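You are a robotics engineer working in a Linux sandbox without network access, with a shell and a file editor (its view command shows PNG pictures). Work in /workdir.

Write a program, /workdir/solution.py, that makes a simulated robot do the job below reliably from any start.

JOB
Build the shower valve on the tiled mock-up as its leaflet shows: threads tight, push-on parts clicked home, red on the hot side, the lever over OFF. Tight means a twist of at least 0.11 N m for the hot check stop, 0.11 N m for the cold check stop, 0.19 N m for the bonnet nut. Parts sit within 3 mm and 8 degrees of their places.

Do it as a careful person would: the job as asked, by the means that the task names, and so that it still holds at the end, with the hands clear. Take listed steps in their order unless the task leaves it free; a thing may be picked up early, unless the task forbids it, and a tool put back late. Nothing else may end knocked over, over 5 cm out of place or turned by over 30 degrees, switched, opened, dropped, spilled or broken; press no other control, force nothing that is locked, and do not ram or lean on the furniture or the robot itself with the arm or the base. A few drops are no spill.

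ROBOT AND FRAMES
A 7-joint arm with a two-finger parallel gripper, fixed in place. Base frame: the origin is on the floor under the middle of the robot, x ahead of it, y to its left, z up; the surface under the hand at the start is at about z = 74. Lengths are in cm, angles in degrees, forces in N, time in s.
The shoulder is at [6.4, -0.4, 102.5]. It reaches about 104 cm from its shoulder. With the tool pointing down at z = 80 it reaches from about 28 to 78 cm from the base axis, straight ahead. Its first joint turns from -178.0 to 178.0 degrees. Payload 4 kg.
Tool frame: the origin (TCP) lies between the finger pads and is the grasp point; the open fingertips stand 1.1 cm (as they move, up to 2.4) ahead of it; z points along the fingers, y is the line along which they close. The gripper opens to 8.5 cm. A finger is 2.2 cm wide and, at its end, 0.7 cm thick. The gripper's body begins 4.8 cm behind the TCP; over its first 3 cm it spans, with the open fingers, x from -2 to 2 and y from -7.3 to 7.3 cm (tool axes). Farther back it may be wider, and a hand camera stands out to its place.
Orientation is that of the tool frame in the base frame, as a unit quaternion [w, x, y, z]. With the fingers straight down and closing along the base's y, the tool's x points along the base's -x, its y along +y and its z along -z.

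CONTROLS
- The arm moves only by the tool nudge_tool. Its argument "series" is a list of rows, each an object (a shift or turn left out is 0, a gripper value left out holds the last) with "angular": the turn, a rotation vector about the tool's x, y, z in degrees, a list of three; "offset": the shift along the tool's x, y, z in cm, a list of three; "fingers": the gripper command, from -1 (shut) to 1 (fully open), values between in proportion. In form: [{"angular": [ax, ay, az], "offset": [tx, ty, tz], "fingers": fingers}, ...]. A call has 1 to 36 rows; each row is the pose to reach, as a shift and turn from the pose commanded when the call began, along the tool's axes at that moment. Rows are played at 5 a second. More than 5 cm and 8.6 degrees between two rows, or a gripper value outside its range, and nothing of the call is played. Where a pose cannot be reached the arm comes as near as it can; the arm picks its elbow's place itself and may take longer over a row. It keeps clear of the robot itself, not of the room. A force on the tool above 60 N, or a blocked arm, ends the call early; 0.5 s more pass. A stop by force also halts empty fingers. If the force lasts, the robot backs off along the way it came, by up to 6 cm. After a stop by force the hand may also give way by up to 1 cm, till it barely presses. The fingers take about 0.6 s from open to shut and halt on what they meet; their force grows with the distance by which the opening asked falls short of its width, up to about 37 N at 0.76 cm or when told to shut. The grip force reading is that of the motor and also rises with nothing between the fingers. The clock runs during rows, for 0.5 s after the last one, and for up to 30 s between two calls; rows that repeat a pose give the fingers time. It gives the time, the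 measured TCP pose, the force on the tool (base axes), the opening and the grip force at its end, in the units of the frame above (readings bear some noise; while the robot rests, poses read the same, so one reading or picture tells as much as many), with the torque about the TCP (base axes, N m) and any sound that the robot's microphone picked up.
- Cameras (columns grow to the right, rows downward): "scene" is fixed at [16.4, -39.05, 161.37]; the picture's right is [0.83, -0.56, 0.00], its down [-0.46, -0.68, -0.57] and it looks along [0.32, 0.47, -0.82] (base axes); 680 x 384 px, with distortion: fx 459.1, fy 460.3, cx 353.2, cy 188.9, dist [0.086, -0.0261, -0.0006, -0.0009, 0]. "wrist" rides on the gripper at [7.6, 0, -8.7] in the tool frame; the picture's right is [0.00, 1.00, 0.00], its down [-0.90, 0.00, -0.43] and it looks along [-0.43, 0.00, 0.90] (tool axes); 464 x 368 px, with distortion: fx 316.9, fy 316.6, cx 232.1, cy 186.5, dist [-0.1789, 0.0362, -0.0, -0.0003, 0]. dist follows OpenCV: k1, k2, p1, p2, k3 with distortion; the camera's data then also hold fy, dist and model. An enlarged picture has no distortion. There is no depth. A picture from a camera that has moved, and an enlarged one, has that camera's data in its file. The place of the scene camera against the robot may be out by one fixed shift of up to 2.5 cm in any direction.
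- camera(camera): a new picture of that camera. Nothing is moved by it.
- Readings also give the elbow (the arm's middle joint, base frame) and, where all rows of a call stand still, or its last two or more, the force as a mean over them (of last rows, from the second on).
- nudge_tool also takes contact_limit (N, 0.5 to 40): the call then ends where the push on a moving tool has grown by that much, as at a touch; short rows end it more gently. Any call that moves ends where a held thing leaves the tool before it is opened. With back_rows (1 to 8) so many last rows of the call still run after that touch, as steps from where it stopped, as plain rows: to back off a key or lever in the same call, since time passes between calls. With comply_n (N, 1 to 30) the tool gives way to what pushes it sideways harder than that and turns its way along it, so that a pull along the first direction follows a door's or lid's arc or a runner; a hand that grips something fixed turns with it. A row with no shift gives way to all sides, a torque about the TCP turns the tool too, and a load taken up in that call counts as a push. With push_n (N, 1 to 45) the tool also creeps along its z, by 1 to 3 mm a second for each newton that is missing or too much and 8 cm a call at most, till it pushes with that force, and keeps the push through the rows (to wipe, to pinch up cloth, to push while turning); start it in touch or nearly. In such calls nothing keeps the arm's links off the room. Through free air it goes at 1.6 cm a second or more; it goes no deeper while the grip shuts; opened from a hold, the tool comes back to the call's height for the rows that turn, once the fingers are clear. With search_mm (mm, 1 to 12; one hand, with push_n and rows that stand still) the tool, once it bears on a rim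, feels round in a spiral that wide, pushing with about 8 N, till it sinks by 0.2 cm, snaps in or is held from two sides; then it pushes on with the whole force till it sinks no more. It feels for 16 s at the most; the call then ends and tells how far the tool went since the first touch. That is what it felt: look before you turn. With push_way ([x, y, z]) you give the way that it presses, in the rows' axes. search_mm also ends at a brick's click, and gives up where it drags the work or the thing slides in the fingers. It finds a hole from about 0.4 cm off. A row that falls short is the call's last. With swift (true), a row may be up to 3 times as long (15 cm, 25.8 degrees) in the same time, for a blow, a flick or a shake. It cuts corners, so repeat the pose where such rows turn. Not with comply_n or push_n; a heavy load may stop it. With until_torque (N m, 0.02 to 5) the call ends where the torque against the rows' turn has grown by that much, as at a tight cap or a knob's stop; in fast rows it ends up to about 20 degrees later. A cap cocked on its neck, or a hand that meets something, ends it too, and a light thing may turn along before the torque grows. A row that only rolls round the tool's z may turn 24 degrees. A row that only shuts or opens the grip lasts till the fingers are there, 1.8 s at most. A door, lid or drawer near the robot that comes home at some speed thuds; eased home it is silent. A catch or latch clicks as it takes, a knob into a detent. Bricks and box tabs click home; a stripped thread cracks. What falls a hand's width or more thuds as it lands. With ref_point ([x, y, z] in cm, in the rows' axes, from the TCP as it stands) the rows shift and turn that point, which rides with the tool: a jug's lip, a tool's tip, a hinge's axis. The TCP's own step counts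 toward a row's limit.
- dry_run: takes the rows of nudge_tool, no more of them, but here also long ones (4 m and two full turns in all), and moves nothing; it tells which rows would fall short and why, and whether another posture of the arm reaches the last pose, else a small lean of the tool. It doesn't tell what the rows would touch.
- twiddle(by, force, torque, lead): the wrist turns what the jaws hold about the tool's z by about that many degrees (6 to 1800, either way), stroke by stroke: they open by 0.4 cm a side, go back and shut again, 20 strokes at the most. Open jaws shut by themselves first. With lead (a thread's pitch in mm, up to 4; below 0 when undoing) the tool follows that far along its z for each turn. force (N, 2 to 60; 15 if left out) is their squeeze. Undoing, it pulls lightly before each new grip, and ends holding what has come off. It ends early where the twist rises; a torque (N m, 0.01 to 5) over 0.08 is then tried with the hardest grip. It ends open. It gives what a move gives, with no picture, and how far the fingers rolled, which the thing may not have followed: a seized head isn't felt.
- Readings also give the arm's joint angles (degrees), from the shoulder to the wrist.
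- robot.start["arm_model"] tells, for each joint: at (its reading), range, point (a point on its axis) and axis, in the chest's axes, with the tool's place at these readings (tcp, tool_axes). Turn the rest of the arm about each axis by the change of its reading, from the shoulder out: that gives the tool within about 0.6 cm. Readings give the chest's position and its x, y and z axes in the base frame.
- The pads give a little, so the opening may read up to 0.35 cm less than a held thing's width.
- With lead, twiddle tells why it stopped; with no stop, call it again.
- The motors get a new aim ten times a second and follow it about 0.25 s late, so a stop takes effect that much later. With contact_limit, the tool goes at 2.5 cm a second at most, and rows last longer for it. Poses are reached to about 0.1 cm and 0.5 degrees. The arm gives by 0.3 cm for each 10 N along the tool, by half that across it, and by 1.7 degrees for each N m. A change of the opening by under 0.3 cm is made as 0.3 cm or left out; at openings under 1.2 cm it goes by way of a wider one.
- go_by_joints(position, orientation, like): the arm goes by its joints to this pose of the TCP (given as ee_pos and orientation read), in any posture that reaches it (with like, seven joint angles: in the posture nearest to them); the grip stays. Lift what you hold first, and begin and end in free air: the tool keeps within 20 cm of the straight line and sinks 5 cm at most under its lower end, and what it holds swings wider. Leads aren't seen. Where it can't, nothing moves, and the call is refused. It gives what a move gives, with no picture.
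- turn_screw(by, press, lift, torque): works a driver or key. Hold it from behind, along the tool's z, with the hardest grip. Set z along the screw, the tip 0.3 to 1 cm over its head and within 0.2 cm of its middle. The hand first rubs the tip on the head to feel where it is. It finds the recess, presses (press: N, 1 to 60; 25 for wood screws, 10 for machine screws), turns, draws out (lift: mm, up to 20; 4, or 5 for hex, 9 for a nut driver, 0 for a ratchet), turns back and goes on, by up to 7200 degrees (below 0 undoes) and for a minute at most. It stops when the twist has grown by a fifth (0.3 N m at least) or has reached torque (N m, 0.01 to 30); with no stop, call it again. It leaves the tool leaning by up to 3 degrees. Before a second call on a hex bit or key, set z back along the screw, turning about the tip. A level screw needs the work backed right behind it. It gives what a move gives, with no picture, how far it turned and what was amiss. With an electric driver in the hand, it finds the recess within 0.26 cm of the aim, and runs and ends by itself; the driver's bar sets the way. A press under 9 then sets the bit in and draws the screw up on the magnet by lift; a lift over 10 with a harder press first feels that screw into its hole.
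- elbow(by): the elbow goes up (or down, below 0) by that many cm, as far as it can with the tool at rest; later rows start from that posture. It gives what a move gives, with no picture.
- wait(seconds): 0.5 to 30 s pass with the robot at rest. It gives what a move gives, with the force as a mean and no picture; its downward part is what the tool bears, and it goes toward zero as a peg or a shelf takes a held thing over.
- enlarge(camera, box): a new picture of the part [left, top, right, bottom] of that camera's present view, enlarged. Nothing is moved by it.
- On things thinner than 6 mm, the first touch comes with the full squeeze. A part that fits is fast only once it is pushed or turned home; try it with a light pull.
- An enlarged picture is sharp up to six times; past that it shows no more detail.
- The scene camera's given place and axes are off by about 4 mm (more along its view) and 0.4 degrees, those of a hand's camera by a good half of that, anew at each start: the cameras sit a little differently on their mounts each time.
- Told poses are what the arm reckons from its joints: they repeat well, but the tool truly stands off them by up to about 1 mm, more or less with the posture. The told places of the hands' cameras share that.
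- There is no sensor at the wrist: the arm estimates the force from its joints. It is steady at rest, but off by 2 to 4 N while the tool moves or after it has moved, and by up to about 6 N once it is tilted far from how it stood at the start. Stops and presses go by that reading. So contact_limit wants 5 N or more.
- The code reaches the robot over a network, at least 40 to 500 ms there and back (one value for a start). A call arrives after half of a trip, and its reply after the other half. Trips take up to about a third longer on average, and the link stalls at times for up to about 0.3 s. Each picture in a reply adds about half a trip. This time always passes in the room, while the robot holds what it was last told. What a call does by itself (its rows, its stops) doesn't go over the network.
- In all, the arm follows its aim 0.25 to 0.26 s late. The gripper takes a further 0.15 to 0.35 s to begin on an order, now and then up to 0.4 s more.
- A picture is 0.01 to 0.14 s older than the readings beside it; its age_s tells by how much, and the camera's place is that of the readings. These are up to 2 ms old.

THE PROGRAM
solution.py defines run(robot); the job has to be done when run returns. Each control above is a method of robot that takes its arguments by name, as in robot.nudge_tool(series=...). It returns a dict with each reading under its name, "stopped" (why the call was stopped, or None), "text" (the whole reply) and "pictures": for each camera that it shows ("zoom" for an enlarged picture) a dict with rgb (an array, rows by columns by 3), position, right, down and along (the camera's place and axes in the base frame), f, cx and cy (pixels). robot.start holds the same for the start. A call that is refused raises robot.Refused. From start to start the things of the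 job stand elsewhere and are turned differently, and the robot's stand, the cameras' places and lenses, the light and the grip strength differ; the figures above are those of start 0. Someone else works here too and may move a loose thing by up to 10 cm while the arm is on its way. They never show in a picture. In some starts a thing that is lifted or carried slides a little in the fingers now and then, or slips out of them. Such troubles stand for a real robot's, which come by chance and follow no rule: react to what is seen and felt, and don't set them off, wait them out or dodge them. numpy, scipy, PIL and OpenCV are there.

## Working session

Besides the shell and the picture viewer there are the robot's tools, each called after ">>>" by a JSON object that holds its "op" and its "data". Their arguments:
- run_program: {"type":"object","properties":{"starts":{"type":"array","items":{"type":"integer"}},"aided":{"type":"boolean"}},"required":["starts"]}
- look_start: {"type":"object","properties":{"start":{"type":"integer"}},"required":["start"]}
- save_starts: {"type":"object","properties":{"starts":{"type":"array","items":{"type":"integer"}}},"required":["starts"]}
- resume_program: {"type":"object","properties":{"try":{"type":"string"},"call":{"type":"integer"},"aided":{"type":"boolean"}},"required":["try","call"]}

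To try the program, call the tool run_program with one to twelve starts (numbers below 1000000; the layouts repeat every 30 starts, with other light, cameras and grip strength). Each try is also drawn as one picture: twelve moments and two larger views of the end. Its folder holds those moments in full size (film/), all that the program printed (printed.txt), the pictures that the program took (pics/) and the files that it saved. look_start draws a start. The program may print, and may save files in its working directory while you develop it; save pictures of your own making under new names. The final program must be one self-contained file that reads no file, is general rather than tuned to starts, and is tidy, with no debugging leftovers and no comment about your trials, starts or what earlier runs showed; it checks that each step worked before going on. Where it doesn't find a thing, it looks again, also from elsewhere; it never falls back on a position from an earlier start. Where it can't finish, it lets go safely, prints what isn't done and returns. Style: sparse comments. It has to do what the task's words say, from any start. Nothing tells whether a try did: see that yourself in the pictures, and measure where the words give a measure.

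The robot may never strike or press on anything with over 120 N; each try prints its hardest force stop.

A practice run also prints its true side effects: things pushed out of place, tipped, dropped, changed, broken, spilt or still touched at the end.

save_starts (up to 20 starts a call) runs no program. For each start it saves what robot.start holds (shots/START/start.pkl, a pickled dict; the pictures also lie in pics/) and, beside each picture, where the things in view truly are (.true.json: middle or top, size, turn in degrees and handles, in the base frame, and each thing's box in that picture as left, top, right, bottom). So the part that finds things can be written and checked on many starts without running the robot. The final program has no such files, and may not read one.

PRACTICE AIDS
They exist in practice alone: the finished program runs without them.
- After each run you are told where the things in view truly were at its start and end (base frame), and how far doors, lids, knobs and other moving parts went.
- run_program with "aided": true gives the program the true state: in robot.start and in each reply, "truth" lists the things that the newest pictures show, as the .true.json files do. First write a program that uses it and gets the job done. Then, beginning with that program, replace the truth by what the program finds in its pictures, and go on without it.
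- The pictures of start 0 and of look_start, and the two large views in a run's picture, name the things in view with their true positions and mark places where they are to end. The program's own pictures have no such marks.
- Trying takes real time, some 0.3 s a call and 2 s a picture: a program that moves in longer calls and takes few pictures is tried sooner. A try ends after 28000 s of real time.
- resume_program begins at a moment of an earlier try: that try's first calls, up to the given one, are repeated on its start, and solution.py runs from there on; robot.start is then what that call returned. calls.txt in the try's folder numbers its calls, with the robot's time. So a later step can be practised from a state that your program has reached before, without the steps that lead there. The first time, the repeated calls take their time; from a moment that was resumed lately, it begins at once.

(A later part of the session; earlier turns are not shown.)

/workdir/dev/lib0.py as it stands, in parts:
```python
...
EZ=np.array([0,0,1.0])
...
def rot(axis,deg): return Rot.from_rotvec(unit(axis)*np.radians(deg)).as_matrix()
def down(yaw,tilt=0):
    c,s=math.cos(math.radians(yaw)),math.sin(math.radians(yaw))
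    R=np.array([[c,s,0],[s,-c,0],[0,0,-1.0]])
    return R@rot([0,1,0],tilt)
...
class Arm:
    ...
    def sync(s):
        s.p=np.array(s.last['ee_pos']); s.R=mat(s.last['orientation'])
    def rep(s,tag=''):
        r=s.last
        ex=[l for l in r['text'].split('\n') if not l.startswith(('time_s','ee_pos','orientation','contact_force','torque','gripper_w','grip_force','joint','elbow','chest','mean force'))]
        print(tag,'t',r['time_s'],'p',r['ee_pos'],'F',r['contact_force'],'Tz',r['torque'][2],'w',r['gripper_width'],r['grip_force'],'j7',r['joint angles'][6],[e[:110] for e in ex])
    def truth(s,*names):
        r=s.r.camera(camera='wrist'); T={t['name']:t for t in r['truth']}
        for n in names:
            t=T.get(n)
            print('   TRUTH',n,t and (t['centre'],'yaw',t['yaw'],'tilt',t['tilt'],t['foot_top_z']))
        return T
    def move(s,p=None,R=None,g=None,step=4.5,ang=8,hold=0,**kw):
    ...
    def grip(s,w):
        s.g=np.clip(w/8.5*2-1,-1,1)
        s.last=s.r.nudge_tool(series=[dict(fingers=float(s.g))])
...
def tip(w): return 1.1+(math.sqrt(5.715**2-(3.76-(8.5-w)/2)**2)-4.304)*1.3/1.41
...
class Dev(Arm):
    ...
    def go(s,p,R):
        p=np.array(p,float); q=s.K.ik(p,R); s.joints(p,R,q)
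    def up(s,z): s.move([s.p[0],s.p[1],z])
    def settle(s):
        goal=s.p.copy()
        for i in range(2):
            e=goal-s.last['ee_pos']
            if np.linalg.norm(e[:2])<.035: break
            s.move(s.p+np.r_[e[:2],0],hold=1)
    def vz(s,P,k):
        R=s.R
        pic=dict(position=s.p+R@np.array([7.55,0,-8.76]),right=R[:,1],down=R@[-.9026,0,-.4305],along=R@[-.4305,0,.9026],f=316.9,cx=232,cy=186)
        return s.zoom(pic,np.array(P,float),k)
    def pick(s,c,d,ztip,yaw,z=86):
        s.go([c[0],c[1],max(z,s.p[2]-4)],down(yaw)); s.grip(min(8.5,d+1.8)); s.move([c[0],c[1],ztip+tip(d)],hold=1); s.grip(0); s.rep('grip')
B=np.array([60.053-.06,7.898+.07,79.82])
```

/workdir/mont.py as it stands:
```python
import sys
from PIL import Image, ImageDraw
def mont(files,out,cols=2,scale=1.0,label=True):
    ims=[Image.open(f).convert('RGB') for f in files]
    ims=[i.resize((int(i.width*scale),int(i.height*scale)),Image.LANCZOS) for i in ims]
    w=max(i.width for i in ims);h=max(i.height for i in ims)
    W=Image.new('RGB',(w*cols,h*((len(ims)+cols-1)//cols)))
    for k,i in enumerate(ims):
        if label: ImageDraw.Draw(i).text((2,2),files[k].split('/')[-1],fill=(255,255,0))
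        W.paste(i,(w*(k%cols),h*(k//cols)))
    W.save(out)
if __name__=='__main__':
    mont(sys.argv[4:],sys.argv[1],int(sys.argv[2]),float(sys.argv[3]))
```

```bash
cd /workdir; mkdir -p src; cat > src/a_geom.py <<'E'
"""Builds the shower valve on the tiled mock-up. Lengths in cm, angles in degrees."""
import itertools
import math
from dataclasses import dataclass, replace

import cv2
import numpy as np
from scipy import ndimage
from scipy.optimize import least_squares
from scipy.spatial.transform import Rotation

UP = np.array([0.0, 0.0, 1.0])
BENCH = 74.0
TILE = BENCH + 5.8
TILE_HALF, SLOT_U, SLOT_V, STUD_V = 11.0, 3.2, 7.2, 5.5
LEAFLET_HALF, LEAFLET_RUN, LEAFLET_RISE = 21.0, 18.6, 26.5
LENS = np.array([7.56, 0.0, -8.75])
LENS_AXES = np.array([[0, 1, 0], [-0.9026, 0, -0.4305], [-0.4305, 0, 0.9026]]).T
LENS_TILT = 25.5


class Trouble(Exception):
    """A step did not work; it may be tried again."""


class Dropped(Trouble):
    """The held part left the fingers."""


class GiveUp(Exception):
    """The job cannot go on."""


# ---------------------------------------------------------------- geometry

def unit(v):
    v = np.asarray(v, float)
    return v / np.maximum(np.linalg.norm(v, axis=-1, keepdims=True), 1e-9)


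def wrap(angle):
    return (angle + 180.0) % 360.0 - 180.0


def heading(angle):
    return np.array([math.cos(math.radians(angle)), math.sin(math.radians(angle)), 0.0])


def bearing(v):
    return math.degrees(math.atan2(v[1], v[0]))


def turn(axis, angle):
    return cv2.Rodrigues(np.asarray(axis, float) * math.radians(angle))[0]


def rotvec(R):
    return Rotation.from_matrix(R).as_rotvec(degrees=True)


def at_height(p, z):
    return np.array([p[0], p[1], z], float)


def hand_axes(yaw, tilt=0.0):
    """Fingers down and jaws level; the camera stands toward yaw, and the fingers lean that way by tilt."""
    return np.column_stack([heading(yaw), heading(yaw - 90), -UP]) @ turn([0, 1, 0], tilt)


def yaw_and_tilt(R):
    yaw = bearing(R[:, 1]) + 90
    return yaw, math.degrees(math.atan2(R[:, 2] @ heading(yaw), -R[2, 2]))


def fingertip(width):
    """How far the fingertips stand ahead of the TCP at this opening."""
    return 1.1 + 0.925 * (math.sqrt(5.715 ** 2 - (width / 2 - 0.49) ** 2) - 4.304)


class Kinematics:
    def __init__(self, start):
        model = start["arm_model"]
        axes, origin = np.array(start["chest axes"]).T, np.array(start["chest position"])
        self.zero = np.array(model["at"])
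        self.limits = np.array(model["range"], float)
        self.points = np.array(model["point"]) @ axes.T + origin
        self.axes = unit(np.array(model["axis"]) @ axes.T)
        self.tcp = axes @ model["tcp"] + origin
        self.tool = axes @ np.array(model["tool_axes"]).T
        self.shoulder = at_height(self.points[0], self.points[1][2])
        self.hand = np.linalg.norm(self.tcp - self.points[5])
        self.stretch = sum(np.linalg.norm(self.points[i] - self.points[i + 2]) for i in (1, 3))

    def azimuth(self, p):
        return bearing(p - self.shoulder)

    def forward(self, q):
        R, t, axes, points = np.eye(3), np.zeros(3), [], []
        for axis, point, angle in zip(self.axes, self.points, q - self.zero):
            axes.append(R @ axis)
            points.append(R @ point + t)
            step = turn(axis, angle)
            t, R = t + R @ (point - step @ point), R @ step
        return R @ self.tcp + t, R @ self.tool, np.array(axes), np.array(points)

    def solve(self, p, R):
        """Joint angles with the elbow up and room left in every joint, or None."""
        wrist = p - R[:, 2] * self.hand
        if not 28 < np.linalg.norm(wrist - self.shoulder) < self.stretch - 1.5:
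            return None
        azimuth = self.azimuth(wrist)
        q = np.array([azimuth, 35, 0, 80, 0, 60, wrap(yaw_and_tilt(R)[0] - azimuth)])
        weight = np.array([1, 1, 0.05, 1, 1, 1, 1])
        for _ in range(30):
            at, axes_now, axes, points = self.forward(q)
            error = np.r_[p - at, 30 * cv2.Rodrigues(R @ axes_now.T)[0].ravel()]
            if np.linalg.norm(error) < 0.1:
                return q
            J = np.vstack([np.cross(axes, at - points).T, 30 * axes.T]) * weight
            step = np.degrees(J.T @ np.linalg.solve(J @ J.T + np.eye(6), error)) * weight
            q = np.clip(q + step * min(1, 25 / abs(step).max()), self.limits[:, 0] + 6, self.limits[:, 1] - 6)
        return None
E
cat > dev/old.py <<'E'
exec(open('/workdir/dev/lib0.py').read())
E
cat > dev/e6.py <<'E'
def run(robot):
    a=Dev(robot); T={t['name']:t for t in robot.start['truth']}
    def mv(*k,**kw):
        a.move(*k,**kw)
        if a.last['stopped'] and 'contact_limit' not in kw: a.rep('STOP'); raise SystemExit
    def insert(n,ztip_over_bottom,d,zstart,zend,push=True,zc=92,R=None):
        off=ztip_over_bottom+tip(d)
        mv(np.r_[a.p[:2],zc+off]); mv([B[0],B[1],zc+off],R); mv([B[0],B[1],zstart+off],hold=1); a.settle(); a.truth(n); a.vz(a.p+[0,0,-off+1],2.0)
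        mv([a.p[0],a.p[1],zend+off],step=.15,contact_limit=6); a.rep(f"down bottom={a.last['ee_pos'][2]-off:.2f}"); a.truth(n)
        if push:
            for f in (8,16,24,32,40):
                a.last=robot.nudge_tool(series=[{}]*6,push_n=f); a.sync(); a.rep(f"push {f} bottom={a.last['ee_pos'][2]-off:.2f}")
                if 'click' in a.last['text']: break
            a.truth(n); a.grip(min(8.5,d+1.5)); a.truth(n)
    def look(): mv(np.r_[a.p[:2],96]); a.vz(B+[0,0,4],2.2)
    n='mixer cartridge'; c=np.array([64.1,-17.9,75.75]); d=rot(EZ,-116)@[1,0,0]
    R=down(-116+180,50); g=c-d*(4.25-2.0); g[2]=75.2
    p=g-R[:,2]*tip(3.5)
    a.go([50,-15,100],down(0)); a.go(p+[0,0,12],R); a.grip(5.3); mv(p,hold=1); a.grip(0); mv(a.p+[0,0,4])
    R2=down(-90,-40); Q=R2@R.T; foot=Q@(c-d*4.25-p); S=np.array([49,-16,74.])
    mv(S+[0,0,4]-foot,down(-15,0)); mv(S+[0,0,3]-foot,R2); mv(S+[0,0,.6]-foot)
    mv(S+[0,0,-.5]-foot,step=.1,contact_limit=6); a.rep('down'); a.truth(n)
    a.grip(5.5); mv(a.p-a.R[:,2]*6); a.up(95); a.go(S+[0,0,18],down(0)); c=a.truth(n)[n]['centre']
    a.pick(c,3.5,77.3,0,92); insert(n,3.3,3.5,81.6,76,zc=83); look()
    n='bonnet nut'; a.pick([56.7,-8.6],4.7,74.9,-90,92); insert(n,.9,4.7,87,78,False,zc=88.5,R=down(0))
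    for t in (.25,.25):
        a.last=robot.twiddle(by=1500,lead=1.5,torque=t); a.rep(f'tw {t}'); a.truth(n,'mixer cartridge')
        if a.last['stopped']: break
    a.sync(); look()
    n='scald limit ring'; a.pick([65.2,-5.6],2.1,74.6,-90,92); insert(n,.6,2.1,87,80,zc=88.5,R=down(0)); look()
    n='chrome sleeve'; a.pick([36.8,-20.5],5.3,76.5,0,92); insert(n,2.5,5.3,87,78,zc=88.5); look()
    n='shower trim plate'; a.pick([42.2,24.6],6.0,75.7,-90+180,92); insert(n,1.7,6.0,87,78,zc=88.5,R=down(-90)); look()
E
cat dev/lib0.py dev/e6.py > solution.py
```

```text
(no output)
```

>>> {"op": "run_program", "data": {"starts": [0], "aided": true}}

```text
start 0: the program ran to its end; ended at 309 s after 124 calls; force stops 0; side effects: none; picture: runs/008_start0/film.png
truly, at the start (base frame, cm): scald limit ring middle [65.2, -5.6, 74.8], turned 154.0 degrees; chrome sleeve middle [36.8, -20.5, 76.5], turned 81.0 degrees; shower trim plate middle [42.2, 24.6, 75.6], turned 90.0 degrees; hot check stop middle [35.2, -13.2, 75.0], turned 112.0 degrees; cold check stop middle [44.5, 4.1, 75.0], turned -56.0 degrees; mixer cartridge middle [64.1, -17.9, 75.7], turned -116.0 degrees; bonnet nut middle [56.7, -8.6, 75.3], turned 31.0 degrees; handle spline middle [59.8, -26.3, 74.9], turned 137.0 degrees; shower lever middle [71.3, 30.3, 75.8], turned 8.0 degrees; index cap middle [78.6, -19.4, 74.7], turned 144.0 degrees; air fill nipple middle [52.0, 54.2, 77.4], turned -90.0 degrees; hammer arrestor middle [59.0, 54.2, 78.9], turned -90.0 degrees; blue riser pipe middle [52.0, 60.8, 77.6], turned -90.0 degrees; test gauge middle [66.0, 54.2, 78.6], turned -90.0 degrees; red riser pipe middle [59.0, 60.8, 77.6], turned -90.0 degrees
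truly, at the end (base frame, cm): scald limit ring middle [60.1, 8.0, 83.3], turned -115.0 degrees; chrome sleeve middle [60.1, 8.0, 82.1], turned 81.0 degrees; shower trim plate middle [60.2, 7.9, 81.4], turned -90.0 degrees; hot check stop middle [35.2, -13.2, 75.0], turned 112.0 degrees; cold check stop middle [44.5, 4.1, 75.0], turned -56.0 degrees; mixer cartridge middle [60.0, 8.0, 82.3], turned -90.0 degrees; bonnet nut middle [60.0, 8.0, 81.5], turned 126.0 degrees; handle spline middle [59.8, -26.3, 74.9], turned 137.0 degrees; shower lever middle [71.3, 30.3, 75.8], turned 8.0 degrees; index cap middle [78.6, -19.4, 74.7], turned 144.0 degrees; shower valve leaflet middle [88.9, 8.0, 87.3], turned -90.0 degrees
20.6 []
   TRUTH scald limit ring ([60.1, 8.0, 83.3], 'yaw', -115.0, 'tilt', 0, [82.5, 84.1])
   TRUTH scald limit ring ([60.1, 8.0, 83.3], 'yaw', -115.0, 'tilt', 0, [82.5, 84.1])
grip t 231.8 p [36.82, -20.49, 78.55] F [1.0, 0.5, 5.4] Tz -0.11 w 5.21 36.6 j7 32.4 []
   TRUTH chrome sleeve ([60.0, 7.9, 89.4], 'yaw', 81.0, 'tilt', 0, [86.9, 91.9])
down bottom=79.66 t 251.4 p [59.96, 7.96, 84.17] F [-0.3, 1.0, 0.8] Tz -0.04 w 5.21 36.7 j7 -11.5 ['stopped in row 17: the force on the tool changed by as much as was asked; the commanded pose now lies on the r']
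   TRUTH chrome sleeve ([59.9, 7.9, 82.1], 'yaw', 81.0, 'tilt', 0, [79.6, 84.6])
push 8 bottom=79.66 t 253.6 p [60.06, 7.95, 84.17] F [-1.9, -0.1, 6.9] Tz -0.13 w 5.21 36.8 j7 -11.7 []
push 16 bottom=79.62 t 255.5 p [60.11, 7.97, 84.13] F [-5.9, -0.6, 16.6] Tz -0.09 w 5.21 36.5 j7 -11.7 []
push 24 bottom=79.60 t 257.4 p [60.11, 7.96, 84.11] F [-8.4, 0.2, 22.5] Tz -0.25 w 5.21 36.5 j7 -11.6 []
push 32 bottom=78.81 t 259.3 p [60.24, 7.95, 83.32] F [-2.7, -1.9, 16.7] Tz 0.28 w 5.21 36.9 j7 -11.5 []
push 40 bottom=77.16 t 261.2 p [60.42, 7.98, 81.67] F [-6.7, 0.5, 35.0] Tz 0.05 w 5.21 37.2 j7 -11.7 []
   TRUTH chrome sleeve ([60.1, 8.0, 82.1], 'yaw', 81.0, 'tilt', 0, [79.6, 84.6])
   TRUTH chrome sleeve ([60.0, 8.0, 82.1], 'yaw', 81.0, 'tilt', 0, [79.6, 84.6])
grip t 275.0 p [42.28, 24.63, 77.87] F [-3.8, -1.5, 5.7] Tz -0.2 w 5.85 37.0 j7 55.6 []
   TRUTH shower trim plate ([60.0, 8.0, 88.3], 'yaw', -90.0, 'tilt', 0, [86.7, 90.0])
down bottom=80.10 t 294.6 p [60.07, 7.95, 83.67] F [-2.1, -0.1, 0.6] Tz 0.05 w 5.85 36.6 j7 -72.3 ['stopped in row 13: the force on the tool changed by as much as was asked; the commanded pose now lies on the r']
   TRUTH shower trim plate ([60.1, 8.0, 81.5], 'yaw', -90.0, 'tilt', 0, [79.8, 83.1])
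push 8 bottom=80.10 t 296.8 p [60.07, 7.94, 83.67] F [-2.1, -0.1, 9.4] Tz 0.08 w 5.85 36.9 j7 -72.3 []
push 16 bottom=80.09 t 298.7 p [60.12, 7.96, 83.66] F [-1.3, -0.6, 16.9] Tz -0.15 w 5.85 37.2 j7 -72.3 []
push 24 bottom=80.11 t 300.6 p [60.16, 7.97, 83.68] F [-5.8, -2.1, 16.5] Tz -0.03 w 5.85 37.2 j7 -72.3 []
push 32 bottom=80.10 t 302.4 p [60.16, 7.96, 83.67] F [-9.4, -0.4, 33.2] Tz -0.21 w 5.85 36.4 j7 -72.2 []
push 40 bottom=80.10 t 304.3 p [60.16, 7.96, 83.67] F [-9.8, 0.5, 40.9] Tz -0.23 w 5.85 36.7 j7 -72.2 []
   TRUTH shower trim plate ([60.2, 8.0, 81.4], 'yaw', -90.0, 'tilt', 0, [79.8, 83.1])
   TRUTH shower trim plate ([60.2, 7.9, 81.4], 'yaw', -90.0, 'tilt', 0, [79.8, 83.1])
```

```bash
cd /workdir; R=runs/008_start0; P=$R/pics; sed -e 's/stopped in row.*/CONTACT/' -e 's/ Tz.* w / w /' $R/printed.txt | cut -c1-200; tail -1 $R/calls.txt; python3 mont.py pics/m.png 5 .8 $(ls $P/*zoom.png)
```

```text
down t 27.8 p [49.0, -16.88, 77.7] F [0.9, -0.1, -1.5] w 3.5 36.9 j7 -13.9 ['CONTACT
   TRUTH mixer cartridge ([49.0, -15.9, 78.3], 'yaw', -90.0, 'tilt', 0, [74.0, 82.5])
   TRUTH mixer cartridge ([49.0, -15.9, 78.2], 'yaw', -90.0, 'tilt', 0, [74.0, 82.5])
grip t 40.9 p [48.99, -15.92, 79.57] F [1.7, -0.7, -1.0] w 3.5 36.8 j7 21.1 []
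   TRUTH mixer cartridge ([60.0, 7.9, 85.9], 'yaw', -90.0, 'tilt', 0, [81.6, 90.1])
down bottom=79.88 t 49.2 p [60.08, 7.98, 85.45] F [-0.7, -0.3, 1.3] w 3.5 37.0 j7 -8.0 ['CONTACT
   TRUTH mixer cartridge ([60.1, 8.0, 84.2], 'yaw', -90.0, 'tilt', 0, [79.9, 88.4])
push 8 bottom=79.66 t 51.4 p [59.98, 7.99, 85.23] F [-2.2, -0.9, 5.7] w 3.5 36.9 j7 -8.0 []
push 16 bottom=79.09 t 53.3 p [60.0, 7.96, 84.66] F [-7.0, -3.5, 14.9] w 3.5 37.0 j7 -8.0 []
push 24 bottom=78.05 t 55.2 p [59.99, 7.97, 83.62] F [-7.0, -0.9, 15.8] w 3.5 37.0 j7 -8.0 ['heard: snap']
push 32 bottom=77.99 t 57.1 p [59.97, 7.99, 83.56] F [-12.7, -2.5, 30.4] w 3.5 36.3 j7 -8.1 []
push 40 bottom=77.94 t 58.9 p [59.99, 7.99, 83.51] F [-15.0, -3.0, 40.0] w 3.5 36.9 j7 -8.2 []
   TRUTH mixer cartridge ([60.0, 8.0, 82.2], 'yaw', -90.0, 'tilt', 0, [78.0, 86.5])
   TRUTH mixer cartridge ([60.0, 8.0, 82.3], 'yaw', -90.0, 'tilt', 0, [78.0, 86.5])
grip t 73.8 p [56.69, -8.61, 77.01] F [1.4, -0.1, -1.2] w 4.64 36.6 j7 -78.3 []
   TRUTH bonnet nut ([60.0, 8.0, 88.4], 'yaw', 121.0, 'tilt', 0, [87.0, 89.7])
down bottom=80.65 t 90.6 p [60.01, 7.99, 83.66] F [-0.9, 1.0, -0.6] w 4.64 36.9 j7 -20.6 ['CONTACT
   TRUTH bonnet nut ([60.0, 8.0, 82.0], 'yaw', 121.0, 'tilt', 0, [80.6, 83.3])
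tw 0.25 t 156.0 p [60.02, 7.96, 83.41] F [1.5, -0.5, -0.4] w 6.99 0.2 j7 -170.4 ['fingers rolled: 910.0', 'strokes: 6']
   TRUTH bonnet nut ([60.0, 8.0, 81.6], 'yaw', -70.0, 'tilt', 0, [80.3, 83.0])
   TRUTH mixer cartridge ([60.0, 8.0, 82.3], 'yaw', -90.0, 'tilt', 0, [78.0, 86.5])
tw 0.25 t 183.2 p [59.97, 7.97, 83.41] F [1.1, 1.0, -1.2] w 6.99 0.2 j7 -103.9 ['fingers rolled: 143.0', 'strokes: 3', 'stopped: the twist at the wrist rose to the torque asked for']
   TRUTH bonnet nut ([60.0, 8.0, 81.5], 'yaw', 128.0, 'tilt', 0, [80.2, 82.9])
   TRUTH mixer cartridge ([60.0, 8.0, 82.3], 'yaw', -90.0, 'tilt', 0, [78.0, 86.5])
grip t 191.7 p [65.21, -5.6, 76.96] F [-1.2, -0.7, -1.0] w 2.09 37.2 j7 -83.5 []
   TRUTH scald limit ring ([60.0, 8.0, 87.8], 'yaw', -116.0, 'tilt', 0, [87.0, 88.6])
down bottom=82.49 t 207.8 p [60.02, 7.97, 85.47] F [-0.8, -1.7, -0.3] w 2.09 36.9 j7 -20.4 ['CONTACT
   TRUTH scald limit ring ([60.0, 8.0, 83.3], 'yaw', -115.0, 'tilt', 0, [82.5, 84.1])
push 8 bottom=82.49 t 209.9 p [60.04, 7.97, 85.47] F [-3.1, -2.1, 7.9] w 2.09 37.2 j7 -20.4 []
push 16 bottom=82.49 t 211.8 p [60.04, 7.97, 85.47] F [-5.7, -2.6, 15.7] w 2.09 37.2 j7 -20.5 []
push 24 bottom=82.48 t 213.7 p [60.04, 7.97, 85.46] F [-8.4, -3.2, 23.9] w 2.09 37.6 j7 -20.5 []
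push 32 bottom=82.30 t 215.6 p [60.09, 7.96, 85.28] F [-10.8, -2.8, 32.9] w 2.09 37.2 j7 -20.6 []
push 40 bottom=82.29 t 217.4 p [60.09, 7.96, 85.27] F [-13.1, -3.4, 39.6] w 2.09 37.0 j7 -20.6 []
   TRUTH scald limit ring ([60.1, 8.0, 83.3], 'yaw', -115.0, 'tilt', 0, [82.5, 84.1])
   TRUTH scald limit ring ([60.1, 8.0, 83.3], 'yaw', -115.0, 'tilt', 0, [82.5, 84.1])
grip t 231.8 p [36.82, -20.49, 78.55] F [1.0, 0.5, 5.4] w 5.21 36.6 j7 32.4 []
   TRUTH chrome sleeve ([60.0, 7.9, 89.4], 'yaw', 81.0, 'tilt', 0, [86.9, 91.9])
down bottom=79.66 t 251.4 p [59.96, 7.96, 84.17] F [-0.3, 1.0, 0.8] w 5.21 36.7 j7 -11.5 ['CONTACT
   TRUTH chrome sleeve ([59.9, 7.9, 82.1], 'yaw', 81.0, 'tilt', 0, [79.6, 84.6])
push 8 bottom=79.66 t 253.6 p [60.06, 7.95, 84.17] F [-1.9, -0.1, 6.9] w 5.21 36.8 j7 -11.7 []
push 16 bottom=79.62 t 255.5 p [60.11, 7.97, 84.13] F [-5.9, -0.6, 16.6] w 5.21 36.5 j7 -11.7 []
push 24 bottom=79.60 t 257.4 p [60.11, 7.96, 84.11] F [-8.4, 0.2, 22.5] w 5.21 36.5 j7 -11.6 []
push 32 bottom=78.81 t 259.3 p [60.24, 7.95, 83.32] F [-2.7, -1.9, 16.7] w 5.21 36.9 j7 -11.5 []
push 40 bottom=77.16 t 261.2 p [60.42, 7.98, 81.67] F [-6.7, 0.5, 35.0] w 5.21 37.2 j7 -11.7 []
   TRUTH chrome sleeve ([60.1, 8.0, 82.1], 'yaw', 81.0, 'tilt', 0, [79.6, 84.6])
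   TRUTH chrome sleeve ([60.0, 8.0, 82.1], 'yaw', 81.0, 'tilt', 0, [79.6, 84.6])
grip t 275.0 p [42.28, 24.63, 77.87] F [-3.8, -1.5, 5.7] w 5.85 37.0 j7 55.6 []
   TRUTH shower trim plate ([60.0, 8.0, 88.3], 'yaw', -90.0, 'tilt', 0, [86.7, 90.0])
down bottom=80.10 t 294.6 p [60.07, 7.95, 83.67] F [-2.1, -0.1, 0.6] w 5.85 36.6 j7 -72.3 ['CONTACT
   TRUTH shower trim plate ([60.1, 8.0, 81.5], 'yaw', -90.0, 'tilt', 0, [79.8, 83.1])
push 8 bottom=80.10 t 296.8 p [60.07, 7.94, 83.67] F [-2.1, -0.1, 9.4] w 5.85 36.9 j7 -72.3 []
push 16 bottom=80.09 t 298.7 p [60.12, 7.96, 83.66] F [-1.3, -0.6, 16.9] w 5.85 37.2 j7 -72.3 []
push 24 bottom=80.11 t 300.6 p [60.16, 7.97, 83.68] F [-5.8, -2.1, 16.5] w 5.85 37.2 j7 -72.3 []
push 32 bottom=80.10 t 302.4 p [60.16, 7.96, 83.67] F [-9.4, -0.4, 33.2] w 5.85 36.4 j7 -72.2 []
push 40 bottom=80.10 t 304.3 p [60.16, 7.96, 83.67] F [-9.8, 0.5, 40.9] w 5.85 36.7 j7 -72.2 []
   TRUTH shower trim plate ([60.2, 8.0, 81.4], 'yaw', -90.0, 'tilt', 0, [79.8, 83.1])
   TRUTH shower trim plate ([60.2, 7.9, 81.4], 'yaw', -90.0, 'tilt', 0, [79.8, 83.1])
124 309.1 s enlarge
```

```bash
cd /workdir; cat > dev/e7.py <<'E'
def run(robot):
    a=Dev(robot)
    print([(t['name'][-6:],t['centre']) for t in a.truth().values()])
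    def mv(*k,**kw):
        a.move(*k,**kw)
        if a.last['stopped'] and 'contact_limit' not in kw: a.rep('STOP'); raise SystemExit
    def insert(n,ztip_over_bottom,d,zstart,zend,push=True,zc=92,R=None):
        off=ztip_over_bottom+tip(d)
        mv(np.r_[a.p[:2],zc+off]); mv([B[0],B[1],zc+off],R); mv([B[0],B[1],zstart+off],hold=1); a.settle(); a.truth(n); a.vz(a.p+[0,0,-off+1],2.0)
        mv([a.p[0],a.p[1],zend+off],step=.15,contact_limit=6); a.rep(f"down bottom={a.last['ee_pos'][2]-off:.2f}"); a.truth(n)
        for f in (8,16,24,32,40):
            a.last=robot.nudge_tool(series=[{}]*6,push_n=f); a.sync(); a.rep(f"push {f} bottom={a.last['ee_pos'][2]-off:.2f}")
            if 'heard' in a.last['text']: break
        a.grip(min(8.5,d+1.5)); a.truth(n)
    def look(): mv(np.r_[a.p[:2],97]); a.vz(B+[0,0,6],2.2)
    n='handle spline'; c=np.array([59.8,-26.3,74.9]); d=rot(EZ,-43)@[1,0,0]
    R=down(137,40); g=c-d*(1.1-1.1); g[2]=74.9
    p=g-R[:,2]*tip(1.8)
    a.go([55,-15,100],down(0)); a.go(p+[0,0,12],R); a.grip(3.6); mv(p,hold=1); a.vz(c,3); a.grip(0); a.rep('grip'); mv(a.p+[0,0,4])
    R2=down(-90,-50); Q=R2@R.T; foot=Q@(c-d*1.1-p); S=np.array([49,-16,74.])
    R2=down(-90,-40)
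    R=down(137,50); p=g+[0,0,.08]-R[:,2]*tip(1.8)
    mv(a.p-[0,0,4]); a.grip(3.6); mv(a.p+[0,0,2]); mv(p+[0,0,2],R); mv(p,hold=1); a.grip(0); a.rep('grip'); a.vz(c,3); mv(a.p+[0,0,4]); foot=R2@R.T@(c-d*1.1-p)
    mv(S+[0,0,4]-foot,down(20,0)); mv(S+[0,0,3]-foot,R2); mv(S+[0,0,.6]-foot); a.vz(S+[0,0,1.5],3)
    mv(S+[0,0,-.5]-foot,step=.1,contact_limit=6); a.rep('down'); a.truth(n)
    a.grip(3.6); mv(a.p-a.R[:,2]*6); a.up(95); a.go(S+[0,0,18],down(0)); c=a.truth(n)[n]['centre']
    a.pick(c,1.8,74.9,0,92); insert(n,.9,1.8,87,83,zc=88); look()
    n='shower lever'; a.go([62,25,97],down(8)); a.grip(6); mv([71.3-.45,30.3+3.2,84]); a.vz([71.3,30.3,77],2); 
    pickle.dump(a.vz([71.3,30.3,77],2),open('lever.pkl','wb'))
E
cat dev/lib0.py dev/e7.py > solution.py
```

```text
(no output)
```

>>> {"op": "resume_program", "data": {"try": "008_start0", "call": 123, "aided": true}}

```text
start 0: the program crashed; ended at 315 s after 3 calls; force stops 0; side effects: none; picture: runs/009_start0/film.png
truly, at the start (base frame, cm): scald limit ring middle [65.2, -5.6, 74.8], turned 154.0 degrees; chrome sleeve middle [36.8, -20.5, 76.5], turned 81.0 degrees; shower trim plate middle [42.2, 24.6, 75.6], turned 90.0 degrees; hot check stop middle [35.2, -13.2, 75.0], turned 112.0 degrees; cold check stop middle [44.5, 4.1, 75.0], turned -56.0 degrees; mixer cartridge middle [64.1, -17.9, 75.7], turned -116.0 degrees; bonnet nut middle [56.7, -8.6, 75.3], turned 31.0 degrees; handle spline middle [59.8, -26.3, 74.9], turned 137.0 degrees; shower lever middle [71.3, 30.3, 75.8], turned 8.0 degrees; index cap middle [78.6, -19.4, 74.7], turned 144.0 degrees; air fill nipple middle [52.0, 54.2, 77.4], turned -90.0 degrees; hammer arrestor middle [59.0, 54.2, 78.9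], turned -90.0 degrees; blue riser pipe middle [52.0, 60.8, 77.6], turned -90.0 degrees; test gauge middle [66.0, 54.2, 78.6], turned -90.0 degrees; red riser pipe middle [59.0, 60.8, 77.6], turned -90.0 degrees
truly, at the end (base frame, cm): scald limit ring middle [60.1, 8.0, 83.3], turned -115.0 degrees; chrome sleeve middle [60.1, 8.0, 82.1], turned 81.0 degrees; shower trim plate middle [60.2, 7.9, 81.4], turned -90.0 degrees; hot check stop middle [35.2, -13.2, 75.0], turned 112.0 degrees; cold check stop middle [44.5, 4.1, 75.0], turned -56.0 degrees; mixer cartridge middle [60.0, 8.0, 82.3], turned -90.0 degrees; handle spline middle [59.8, -26.3, 74.9], turned 137.0 degrees; shower lever middle [71.3, 30.3, 75.8], turned 8.0 degrees; index cap middle [78.6, -19.4, 74.7], turned 144.0 degrees; shower valve leaflet middle [88.9, 8.0, 87.3], turned -90.0 degrees
[('t ring', [60.1, 8.0, 83.3]), ('sleeve', [60.1, 8.0, 82.1]), (' plate', [60.2, 7.9, 81.4]), ('k stop', [35.2, -13.2, 75.0]), ('k stop', [44.5, 4.1, 75.0]), ('tridge', [60.0, 8.0, 82.3]), ('et nut', [60.0, 8.0, 81.5]), ('spline', [59.8, -26.3, 74.9]), (' lever', [71.3, 30.3, 75.8]), ('ex cap', [78.6, -19.4, 74.7]), ('eaflet', [88.9, 8.0, 87.3])]
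Traceback (most recent call last):
  File "solution.py", line 137, in run
    a.go([55,-15,100],down(0)); a.go(p+[0,0,12],R); a.grip(3.6); mv(p,hold=1); a.vz(c,3); a.grip(0); a.rep('grip'); mv(a.p+[0,0,4])
                                ~~~~^^^^^^^^^^^^^^
  File "solution.py", line 104, in go
    p=np.array(p,float); q=s.K.ik(p,R); s.joints(p,R,q)
                                        ~~~~~~~~^^^^^^^
  File "solution.py", line 46, in joints
    s.last=s.r.go_by_joints(position=[float(x) for x in p],orientation=quat(R),**kw)
           ~~~~~~~~~~~~~~~~^^^^^^^^^^^^^^^^^^^^^^^^^^^^^^^^^^^^^^^^^^^^^^^^^^^^^^^^^
Refused: it found no way there; nothing moved
```

```bash
cd /workdir; R=runs/009_start0; P=$R/pics;  head -8 $R/printed.txt | cut -c1-300; tail -1 $R/calls.txt; python3 mont.py pics/m.png 5 .8 $(ls runs/008_start0/pics/*zoom.png $P/*zoom.png)
```

```text
[('t ring', [60.1, 8.0, 83.3]), ('sleeve', [60.1, 8.0, 82.1]), (' plate', [60.2, 7.9, 81.4]), ('k stop', [35.2, -13.2, 75.0]), ('k stop', [44.5, 4.1, 75.0]), ('tridge', [60.0, 8.0, 82.3]), ('et nut', [60.0, 8.0, 81.5]), ('spline', [59.8, -26.3, 74.9]), (' lever', [71.3, 30.3, 75.8]), ('ex cap', [78.
Traceback (most recent call last):
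  File "solution.py", line 137, in run
    a.go([55,-15,100],down(0)); a.go(p+[0,0,12],R); a.grip(3.6); mv(p,hold=1); a.vz(c,3); a.grip(0); a.rep('grip'); mv(a.p+[0,0,4])
125 314.8 s go_by_jointsls: cannot access 'runs/009_start0/pics/*zoom.png': No such file or directory
```

View /workdir/pics/m.png

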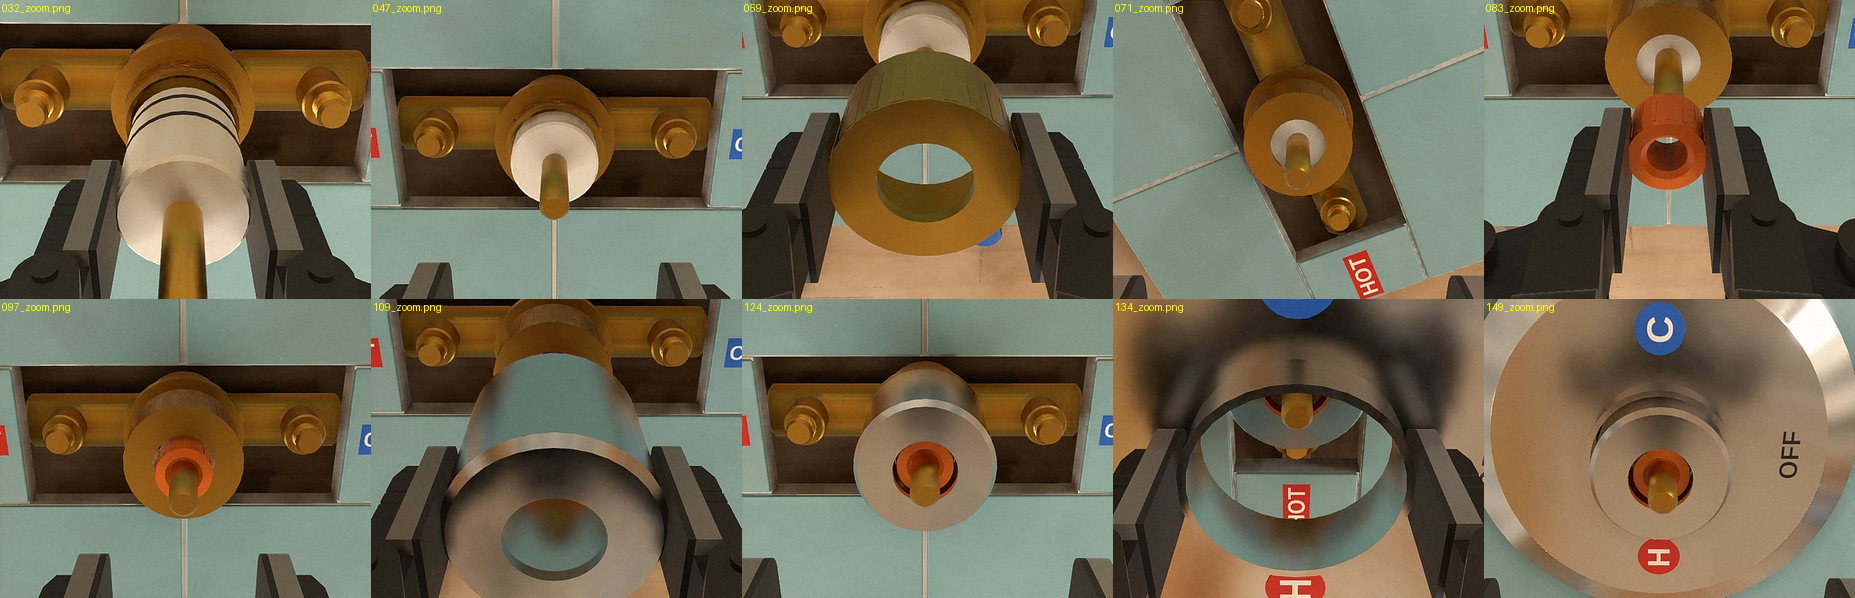

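```bash
cd /workdir; python3 - <<'E'
s=open('dev/e7.py').read()
a=s.index("    R=down(137,40)"); b=s.index("    mv(S+[0,0,4]-foot")
s=s[:a]+'''    R=down(137,50); g=c.copy(); g[2]=74.98; p=g-R[:,2]*tip(1.8)
    a.go([55,-15,100],down(0)); mv([55,-22,92],down(90,20)); mv(p+[0,0,6],R); a.rep('pre'); a.grip(3.6); mv(p,hold=1); a.rep('at'); a.vz(c,3); a.grip(0); a.rep('grip'); mv(a.p+[0,0,4])
    S=np.array([49,-16,74.]); R2=down(-90,-40); foot=R2@R.T@(c-d*1.1-p)
'''+s[b:]
a=s.index("    n='shower lever'")
s=s[:a]+'''    n='shower lever'; h=np.array([71.3,30.3,0])+rot(EZ,8)@[0,3.25,0]
    a.go([62,25,97],down(8)); a.grip(6); R=down(188-90+0,0)
    R=down(-82); mv([h[0],h[1],90],R); a.vz(h+[0,0,77],2); mv([h[0],h[1],75.5+tip(4)],hold=1); a.vz(h+[0,0,77],2); a.grip(0); a.rep('grip'); mv(a.p+[0,0,14]); mv([62,18,a.p[2]],down(-130))
    insert(n,1.5,4,88,83,zc=88.5,R=down(-170)); look()
    n='index cap'; c=np.array([78.6,-19.4,74.]); mv([62,-10,97],down(-80)); mv([70,-17,90],down(-15,15)); R=down(-15,15); p=c+[0,0,1.05]-R[:,2]*tip(2.2); a.grip(4); mv(p+[0,0,3]); mv(p,hold=1); a.vz(c,3); a.grip(0); a.rep('grip'); mv(a.p+[0,0,3])
    S=np.array([52,-16,74.]); mv(S+[0,0,3]+p-c); mv(S+[0,0,.5]+p-c); mv(S+[0,0,-.5]+p-c,step=.1,contact_limit=6); a.rep('down'); a.grip(4); a.up(88); c=a.truth(n)[n]['centre']
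    a.pick(c,2.2,74.85,0,88); insert(n,.85,2.2,89.3,85,zc=90); look()
'''
open('dev/e7.py','w').write(s)
E
cat dev/lib0.py dev/e7.py > solution.py
```

```text
(no output)
```

>>> {"op": "resume_program", "data": {"try": "008_start0", "call": 123, "aided": true}}

```text
start 0: the program ran to its end; ended at 386 s after 48 calls; force stops 0; side effects: sv spline on the floor; sv lever is still touched; picture: runs/010_start0/film.png
truly, at the start (base frame, cm): scald limit ring middle [65.2, -5.6, 74.8], turned 154.0 degrees; chrome sleeve middle [36.8, -20.5, 76.5], turned 81.0 degrees; shower trim plate middle [42.2, 24.6, 75.6], turned 90.0 degrees; hot check stop middle [35.2, -13.2, 75.0], turned 112.0 degrees; cold check stop middle [44.5, 4.1, 75.0], turned -56.0 degrees; mixer cartridge middle [64.1, -17.9, 75.7], turned -116.0 degrees; bonnet nut middle [56.7, -8.6, 75.3], turned 31.0 degrees; handle spline middle [59.8, -26.3, 74.9], turned 137.0 degrees; shower lever middle [71.3, 30.3, 75.8], turned 8.0 degrees; index cap middle [78.6, -19.4, 74.7], turned 144.0 degrees; air fill nipple middle [52.0, 54.2, 77.4], turned -90.0 degrees; hammer arrestor middle [59.0, 54.2, 78.9], turned -90.0 degrees; blue riser pipe middle [52.0, 60.8, 77.6], turned -90.0 degrees; test gauge middle [66.0, 54.2, 78.6], turned -90.0 degrees; red riser pipe middle [59.0, 60.8, 77.6], turned -90.0 degrees
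truly, at the end (base frame, cm): scald limit ring middle [60.1, 8.0, 83.3], turned -115.0 degrees; chrome sleeve middle [60.1, 8.0, 82.1], turned 81.0 degrees; shower trim plate middle [60.2, 7.9, 81.4], turned -90.0 degrees; hot check stop middle [35.2, -13.2, 75.0], turned 112.0 degrees; cold check stop middle [44.5, 4.1, 75.0], turned -56.0 degrees; mixer cartridge middle [60.1, 8.0, 82.3], turned -90.0 degrees; shower lever middle [70.7, 30.2, 75.8], turned 6.0 degrees; index cap middle [78.6, -19.4, 74.7], turned 144.0 degrees; test gauge middle [66.0, 54.2, 78.6], turned -90.0 degrees; shower valve leaflet middle [88.9, 8.0, 87.3], turned -90.0 degrees; blue riser pipe middle [52.0, 60.8, 77.6], turned -90.0 degrees
[('t ring', [60.1, 8.0, 83.3]), ('sleeve', [60.1, 8.0, 82.1]), (' plate', [60.2, 7.9, 81.4]), ('k stop', [35.2, -13.2, 75.0]), ('k stop', [44.5, 4.1, 75.0]), ('tridge', [60.0, 8.0, 82.3]), ('et nut', [60.0, 8.0, 81.5]), ('spline', [59.8, -26.3, 74.9]), (' lever', [71.3, 30.3, 75.8]), ('ex cap', [78.6, -19.4, 74.7]), ('eaflet', [88.9, 8.0, 87.3])]
pre t 319.5 p [58.02, -24.96, 87.39] F [-0.1, -0.5, -0.3] Tz -0.09 w 7.49 0.1 j7 136.4 ['out of reach, approached as far as the arm can: row 4 (row 4: joint 6 at its end (1 is at the shoulder); short']
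at t 322.4 p [58.38, -26.55, 81.61] F [-1.3, -0.2, -1.1] Tz -0.18 w 3.61 0.1 j7 140.2 []
grip t 324.3 p [58.38, -26.55, 81.62] F [-1.4, -0.3, -1.0] Tz -0.18 w 0.0 30.3 j7 140.2 []
down t 337.0 p [51.54, -13.13, 77.2] F [0.8, -1.4, -0.9] Tz 0.04 w 0.0 29.2 j7 -20.5 []
   TRUTH handle spline ([59.8, -26.3, 74.9], 'yaw', 137.0, 'tilt', 90, [74.0, 75.8])
   TRUTH handle spline ([59.8, -26.3, 74.9], 'yaw', 137.0, 'tilt', 90, [74.0, 75.8])
grip t 352.2 p [59.8, -26.28, 77.34] F [-1.0, -1.4, 0.6] Tz -0.12 w 2.58 36.6 j7 26.6 []
   TRUTH handle spline ([60.0, 8.0, 87.8], 'yaw', -24.0, 'tilt', 90, [86.9, 88.7])
down bottom=86.52 t 359.8 p [60.0, 7.89, 89.81] F [-0.4, 0.2, -1.3] Tz 0.02 w 2.58 36.3 j7 -8.4 ['stopped in row 8: the force on the tool changed by as much as was asked; the commanded pose now lies on the ro']
   TRUTH handle spline ([60.0, 7.9, 87.4], 'yaw', -19.0, 'tilt', 90, [86.5, 88.3])
push 8 bottom=86.52 t 361.9 p [60.01, 7.89, 89.81] F [-3.0, -0.2, 7.7] Tz 0.02 w 2.58 37.0 j7 -8.4 []
push 16 bottom=86.53 t 363.8 p [60.09, 7.92, 89.82] F [-4.1, -1.6, 16.1] Tz 0.02 w 2.58 37.0 j7 -8.5 []
push 24 bottom=86.54 t 365.7 p [60.18, 7.89, 89.83] F [-5.3, -1.5, 23.9] Tz -0.05 w 2.58 36.2 j7 -8.6 []
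push 32 bottom=86.52 t 367.6 p [60.23, 7.88, 89.81] F [-7.3, -1.9, 31.9] Tz -0.01 w 2.58 36.6 j7 -8.6 []
push 40 bottom=86.39 t 369.4 p [60.36, 7.95, 89.68] F [-7.5, -3.0, 39.6] Tz -0.04 w 2.62 36.8 j7 -8.6 []
   TRUTH handle spline ([74.2, -14.1, 74.9], 'yaw', 73.0, 'tilt', 90, [73.8, 76.0])
grip t 384.5 p [69.47, 32.31, 79.98] F [-5.7, -0.4, 12.6] Tz -0.07 w 0.0 27.2 j7 -90.8 []
STOP t 386.1 p [69.42, 32.29, 79.99] F [-0.9, -0.4, -1.0] Tz -0.04 w 0.0 30.0 j7 -94.3 ['stopped in row 1: the held thing left the tool; the commanded pose is now the measured one']
```

```bash
cd /workdir; R=runs/010_start0; P=$R/pics;  sed -e 's/stopped in row.*/CONTACT/' -e 's/ Tz.* w / w /' $R/printed.txt | cut -c1-200 | sed -n '2,22p'; tail -1 $R/calls.txt; python3 mont.py pics/m.png 5 .8 $(ls $P/*zoom.png)
```

```text
pre t 319.5 p [58.02, -24.96, 87.39] F [-0.1, -0.5, -0.3] w 7.49 0.1 j7 136.4 ['out of reach, approached as far as the arm can: row 4 (row 4: joint 6 at its end (1 is at the shoulder); short']
at t 322.4 p [58.38, -26.55, 81.61] F [-1.3, -0.2, -1.1] w 3.61 0.1 j7 140.2 []
grip t 324.3 p [58.38, -26.55, 81.62] F [-1.4, -0.3, -1.0] w 0.0 30.3 j7 140.2 []
down t 337.0 p [51.54, -13.13, 77.2] F [0.8, -1.4, -0.9] w 0.0 29.2 j7 -20.5 []
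   TRUTH handle spline ([59.8, -26.3, 74.9], 'yaw', 137.0, 'tilt', 90, [74.0, 75.8])
   TRUTH handle spline ([59.8, -26.3, 74.9], 'yaw', 137.0, 'tilt', 90, [74.0, 75.8])
grip t 352.2 p [59.8, -26.28, 77.34] F [-1.0, -1.4, 0.6] w 2.58 36.6 j7 26.6 []
   TRUTH handle spline ([60.0, 8.0, 87.8], 'yaw', -24.0, 'tilt', 90, [86.9, 88.7])
down bottom=86.52 t 359.8 p [60.0, 7.89, 89.81] F [-0.4, 0.2, -1.3] w 2.58 36.3 j7 -8.4 ['CONTACT
   TRUTH handle spline ([60.0, 7.9, 87.4], 'yaw', -19.0, 'tilt', 90, [86.5, 88.3])
push 8 bottom=86.52 t 361.9 p [60.01, 7.89, 89.81] F [-3.0, -0.2, 7.7] w 2.58 37.0 j7 -8.4 []
push 16 bottom=86.53 t 363.8 p [60.09, 7.92, 89.82] F [-4.1, -1.6, 16.1] w 2.58 37.0 j7 -8.5 []
push 24 bottom=86.54 t 365.7 p [60.18, 7.89, 89.83] F [-5.3, -1.5, 23.9] w 2.58 36.2 j7 -8.6 []
push 32 bottom=86.52 t 367.6 p [60.23, 7.88, 89.81] F [-7.3, -1.9, 31.9] w 2.58 36.6 j7 -8.6 []
push 40 bottom=86.39 t 369.4 p [60.36, 7.95, 89.68] F [-7.5, -3.0, 39.6] w 2.62 36.8 j7 -8.6 []
   TRUTH handle spline ([74.2, -14.1, 74.9], 'yaw', 73.0, 'tilt', 90, [73.8, 76.0])
grip t 384.5 p [69.47, 32.31, 79.98] F [-5.7, -0.4, 12.6] w 0.0 27.2 j7 -90.8 []
STOP t 386.1 p [69.42, 32.29, 79.99] F [-0.9, -0.4, -1.0] w 0.0 30.0 j7 -94.3 ['CONTACT
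171 386.1 s nudge_tool
```

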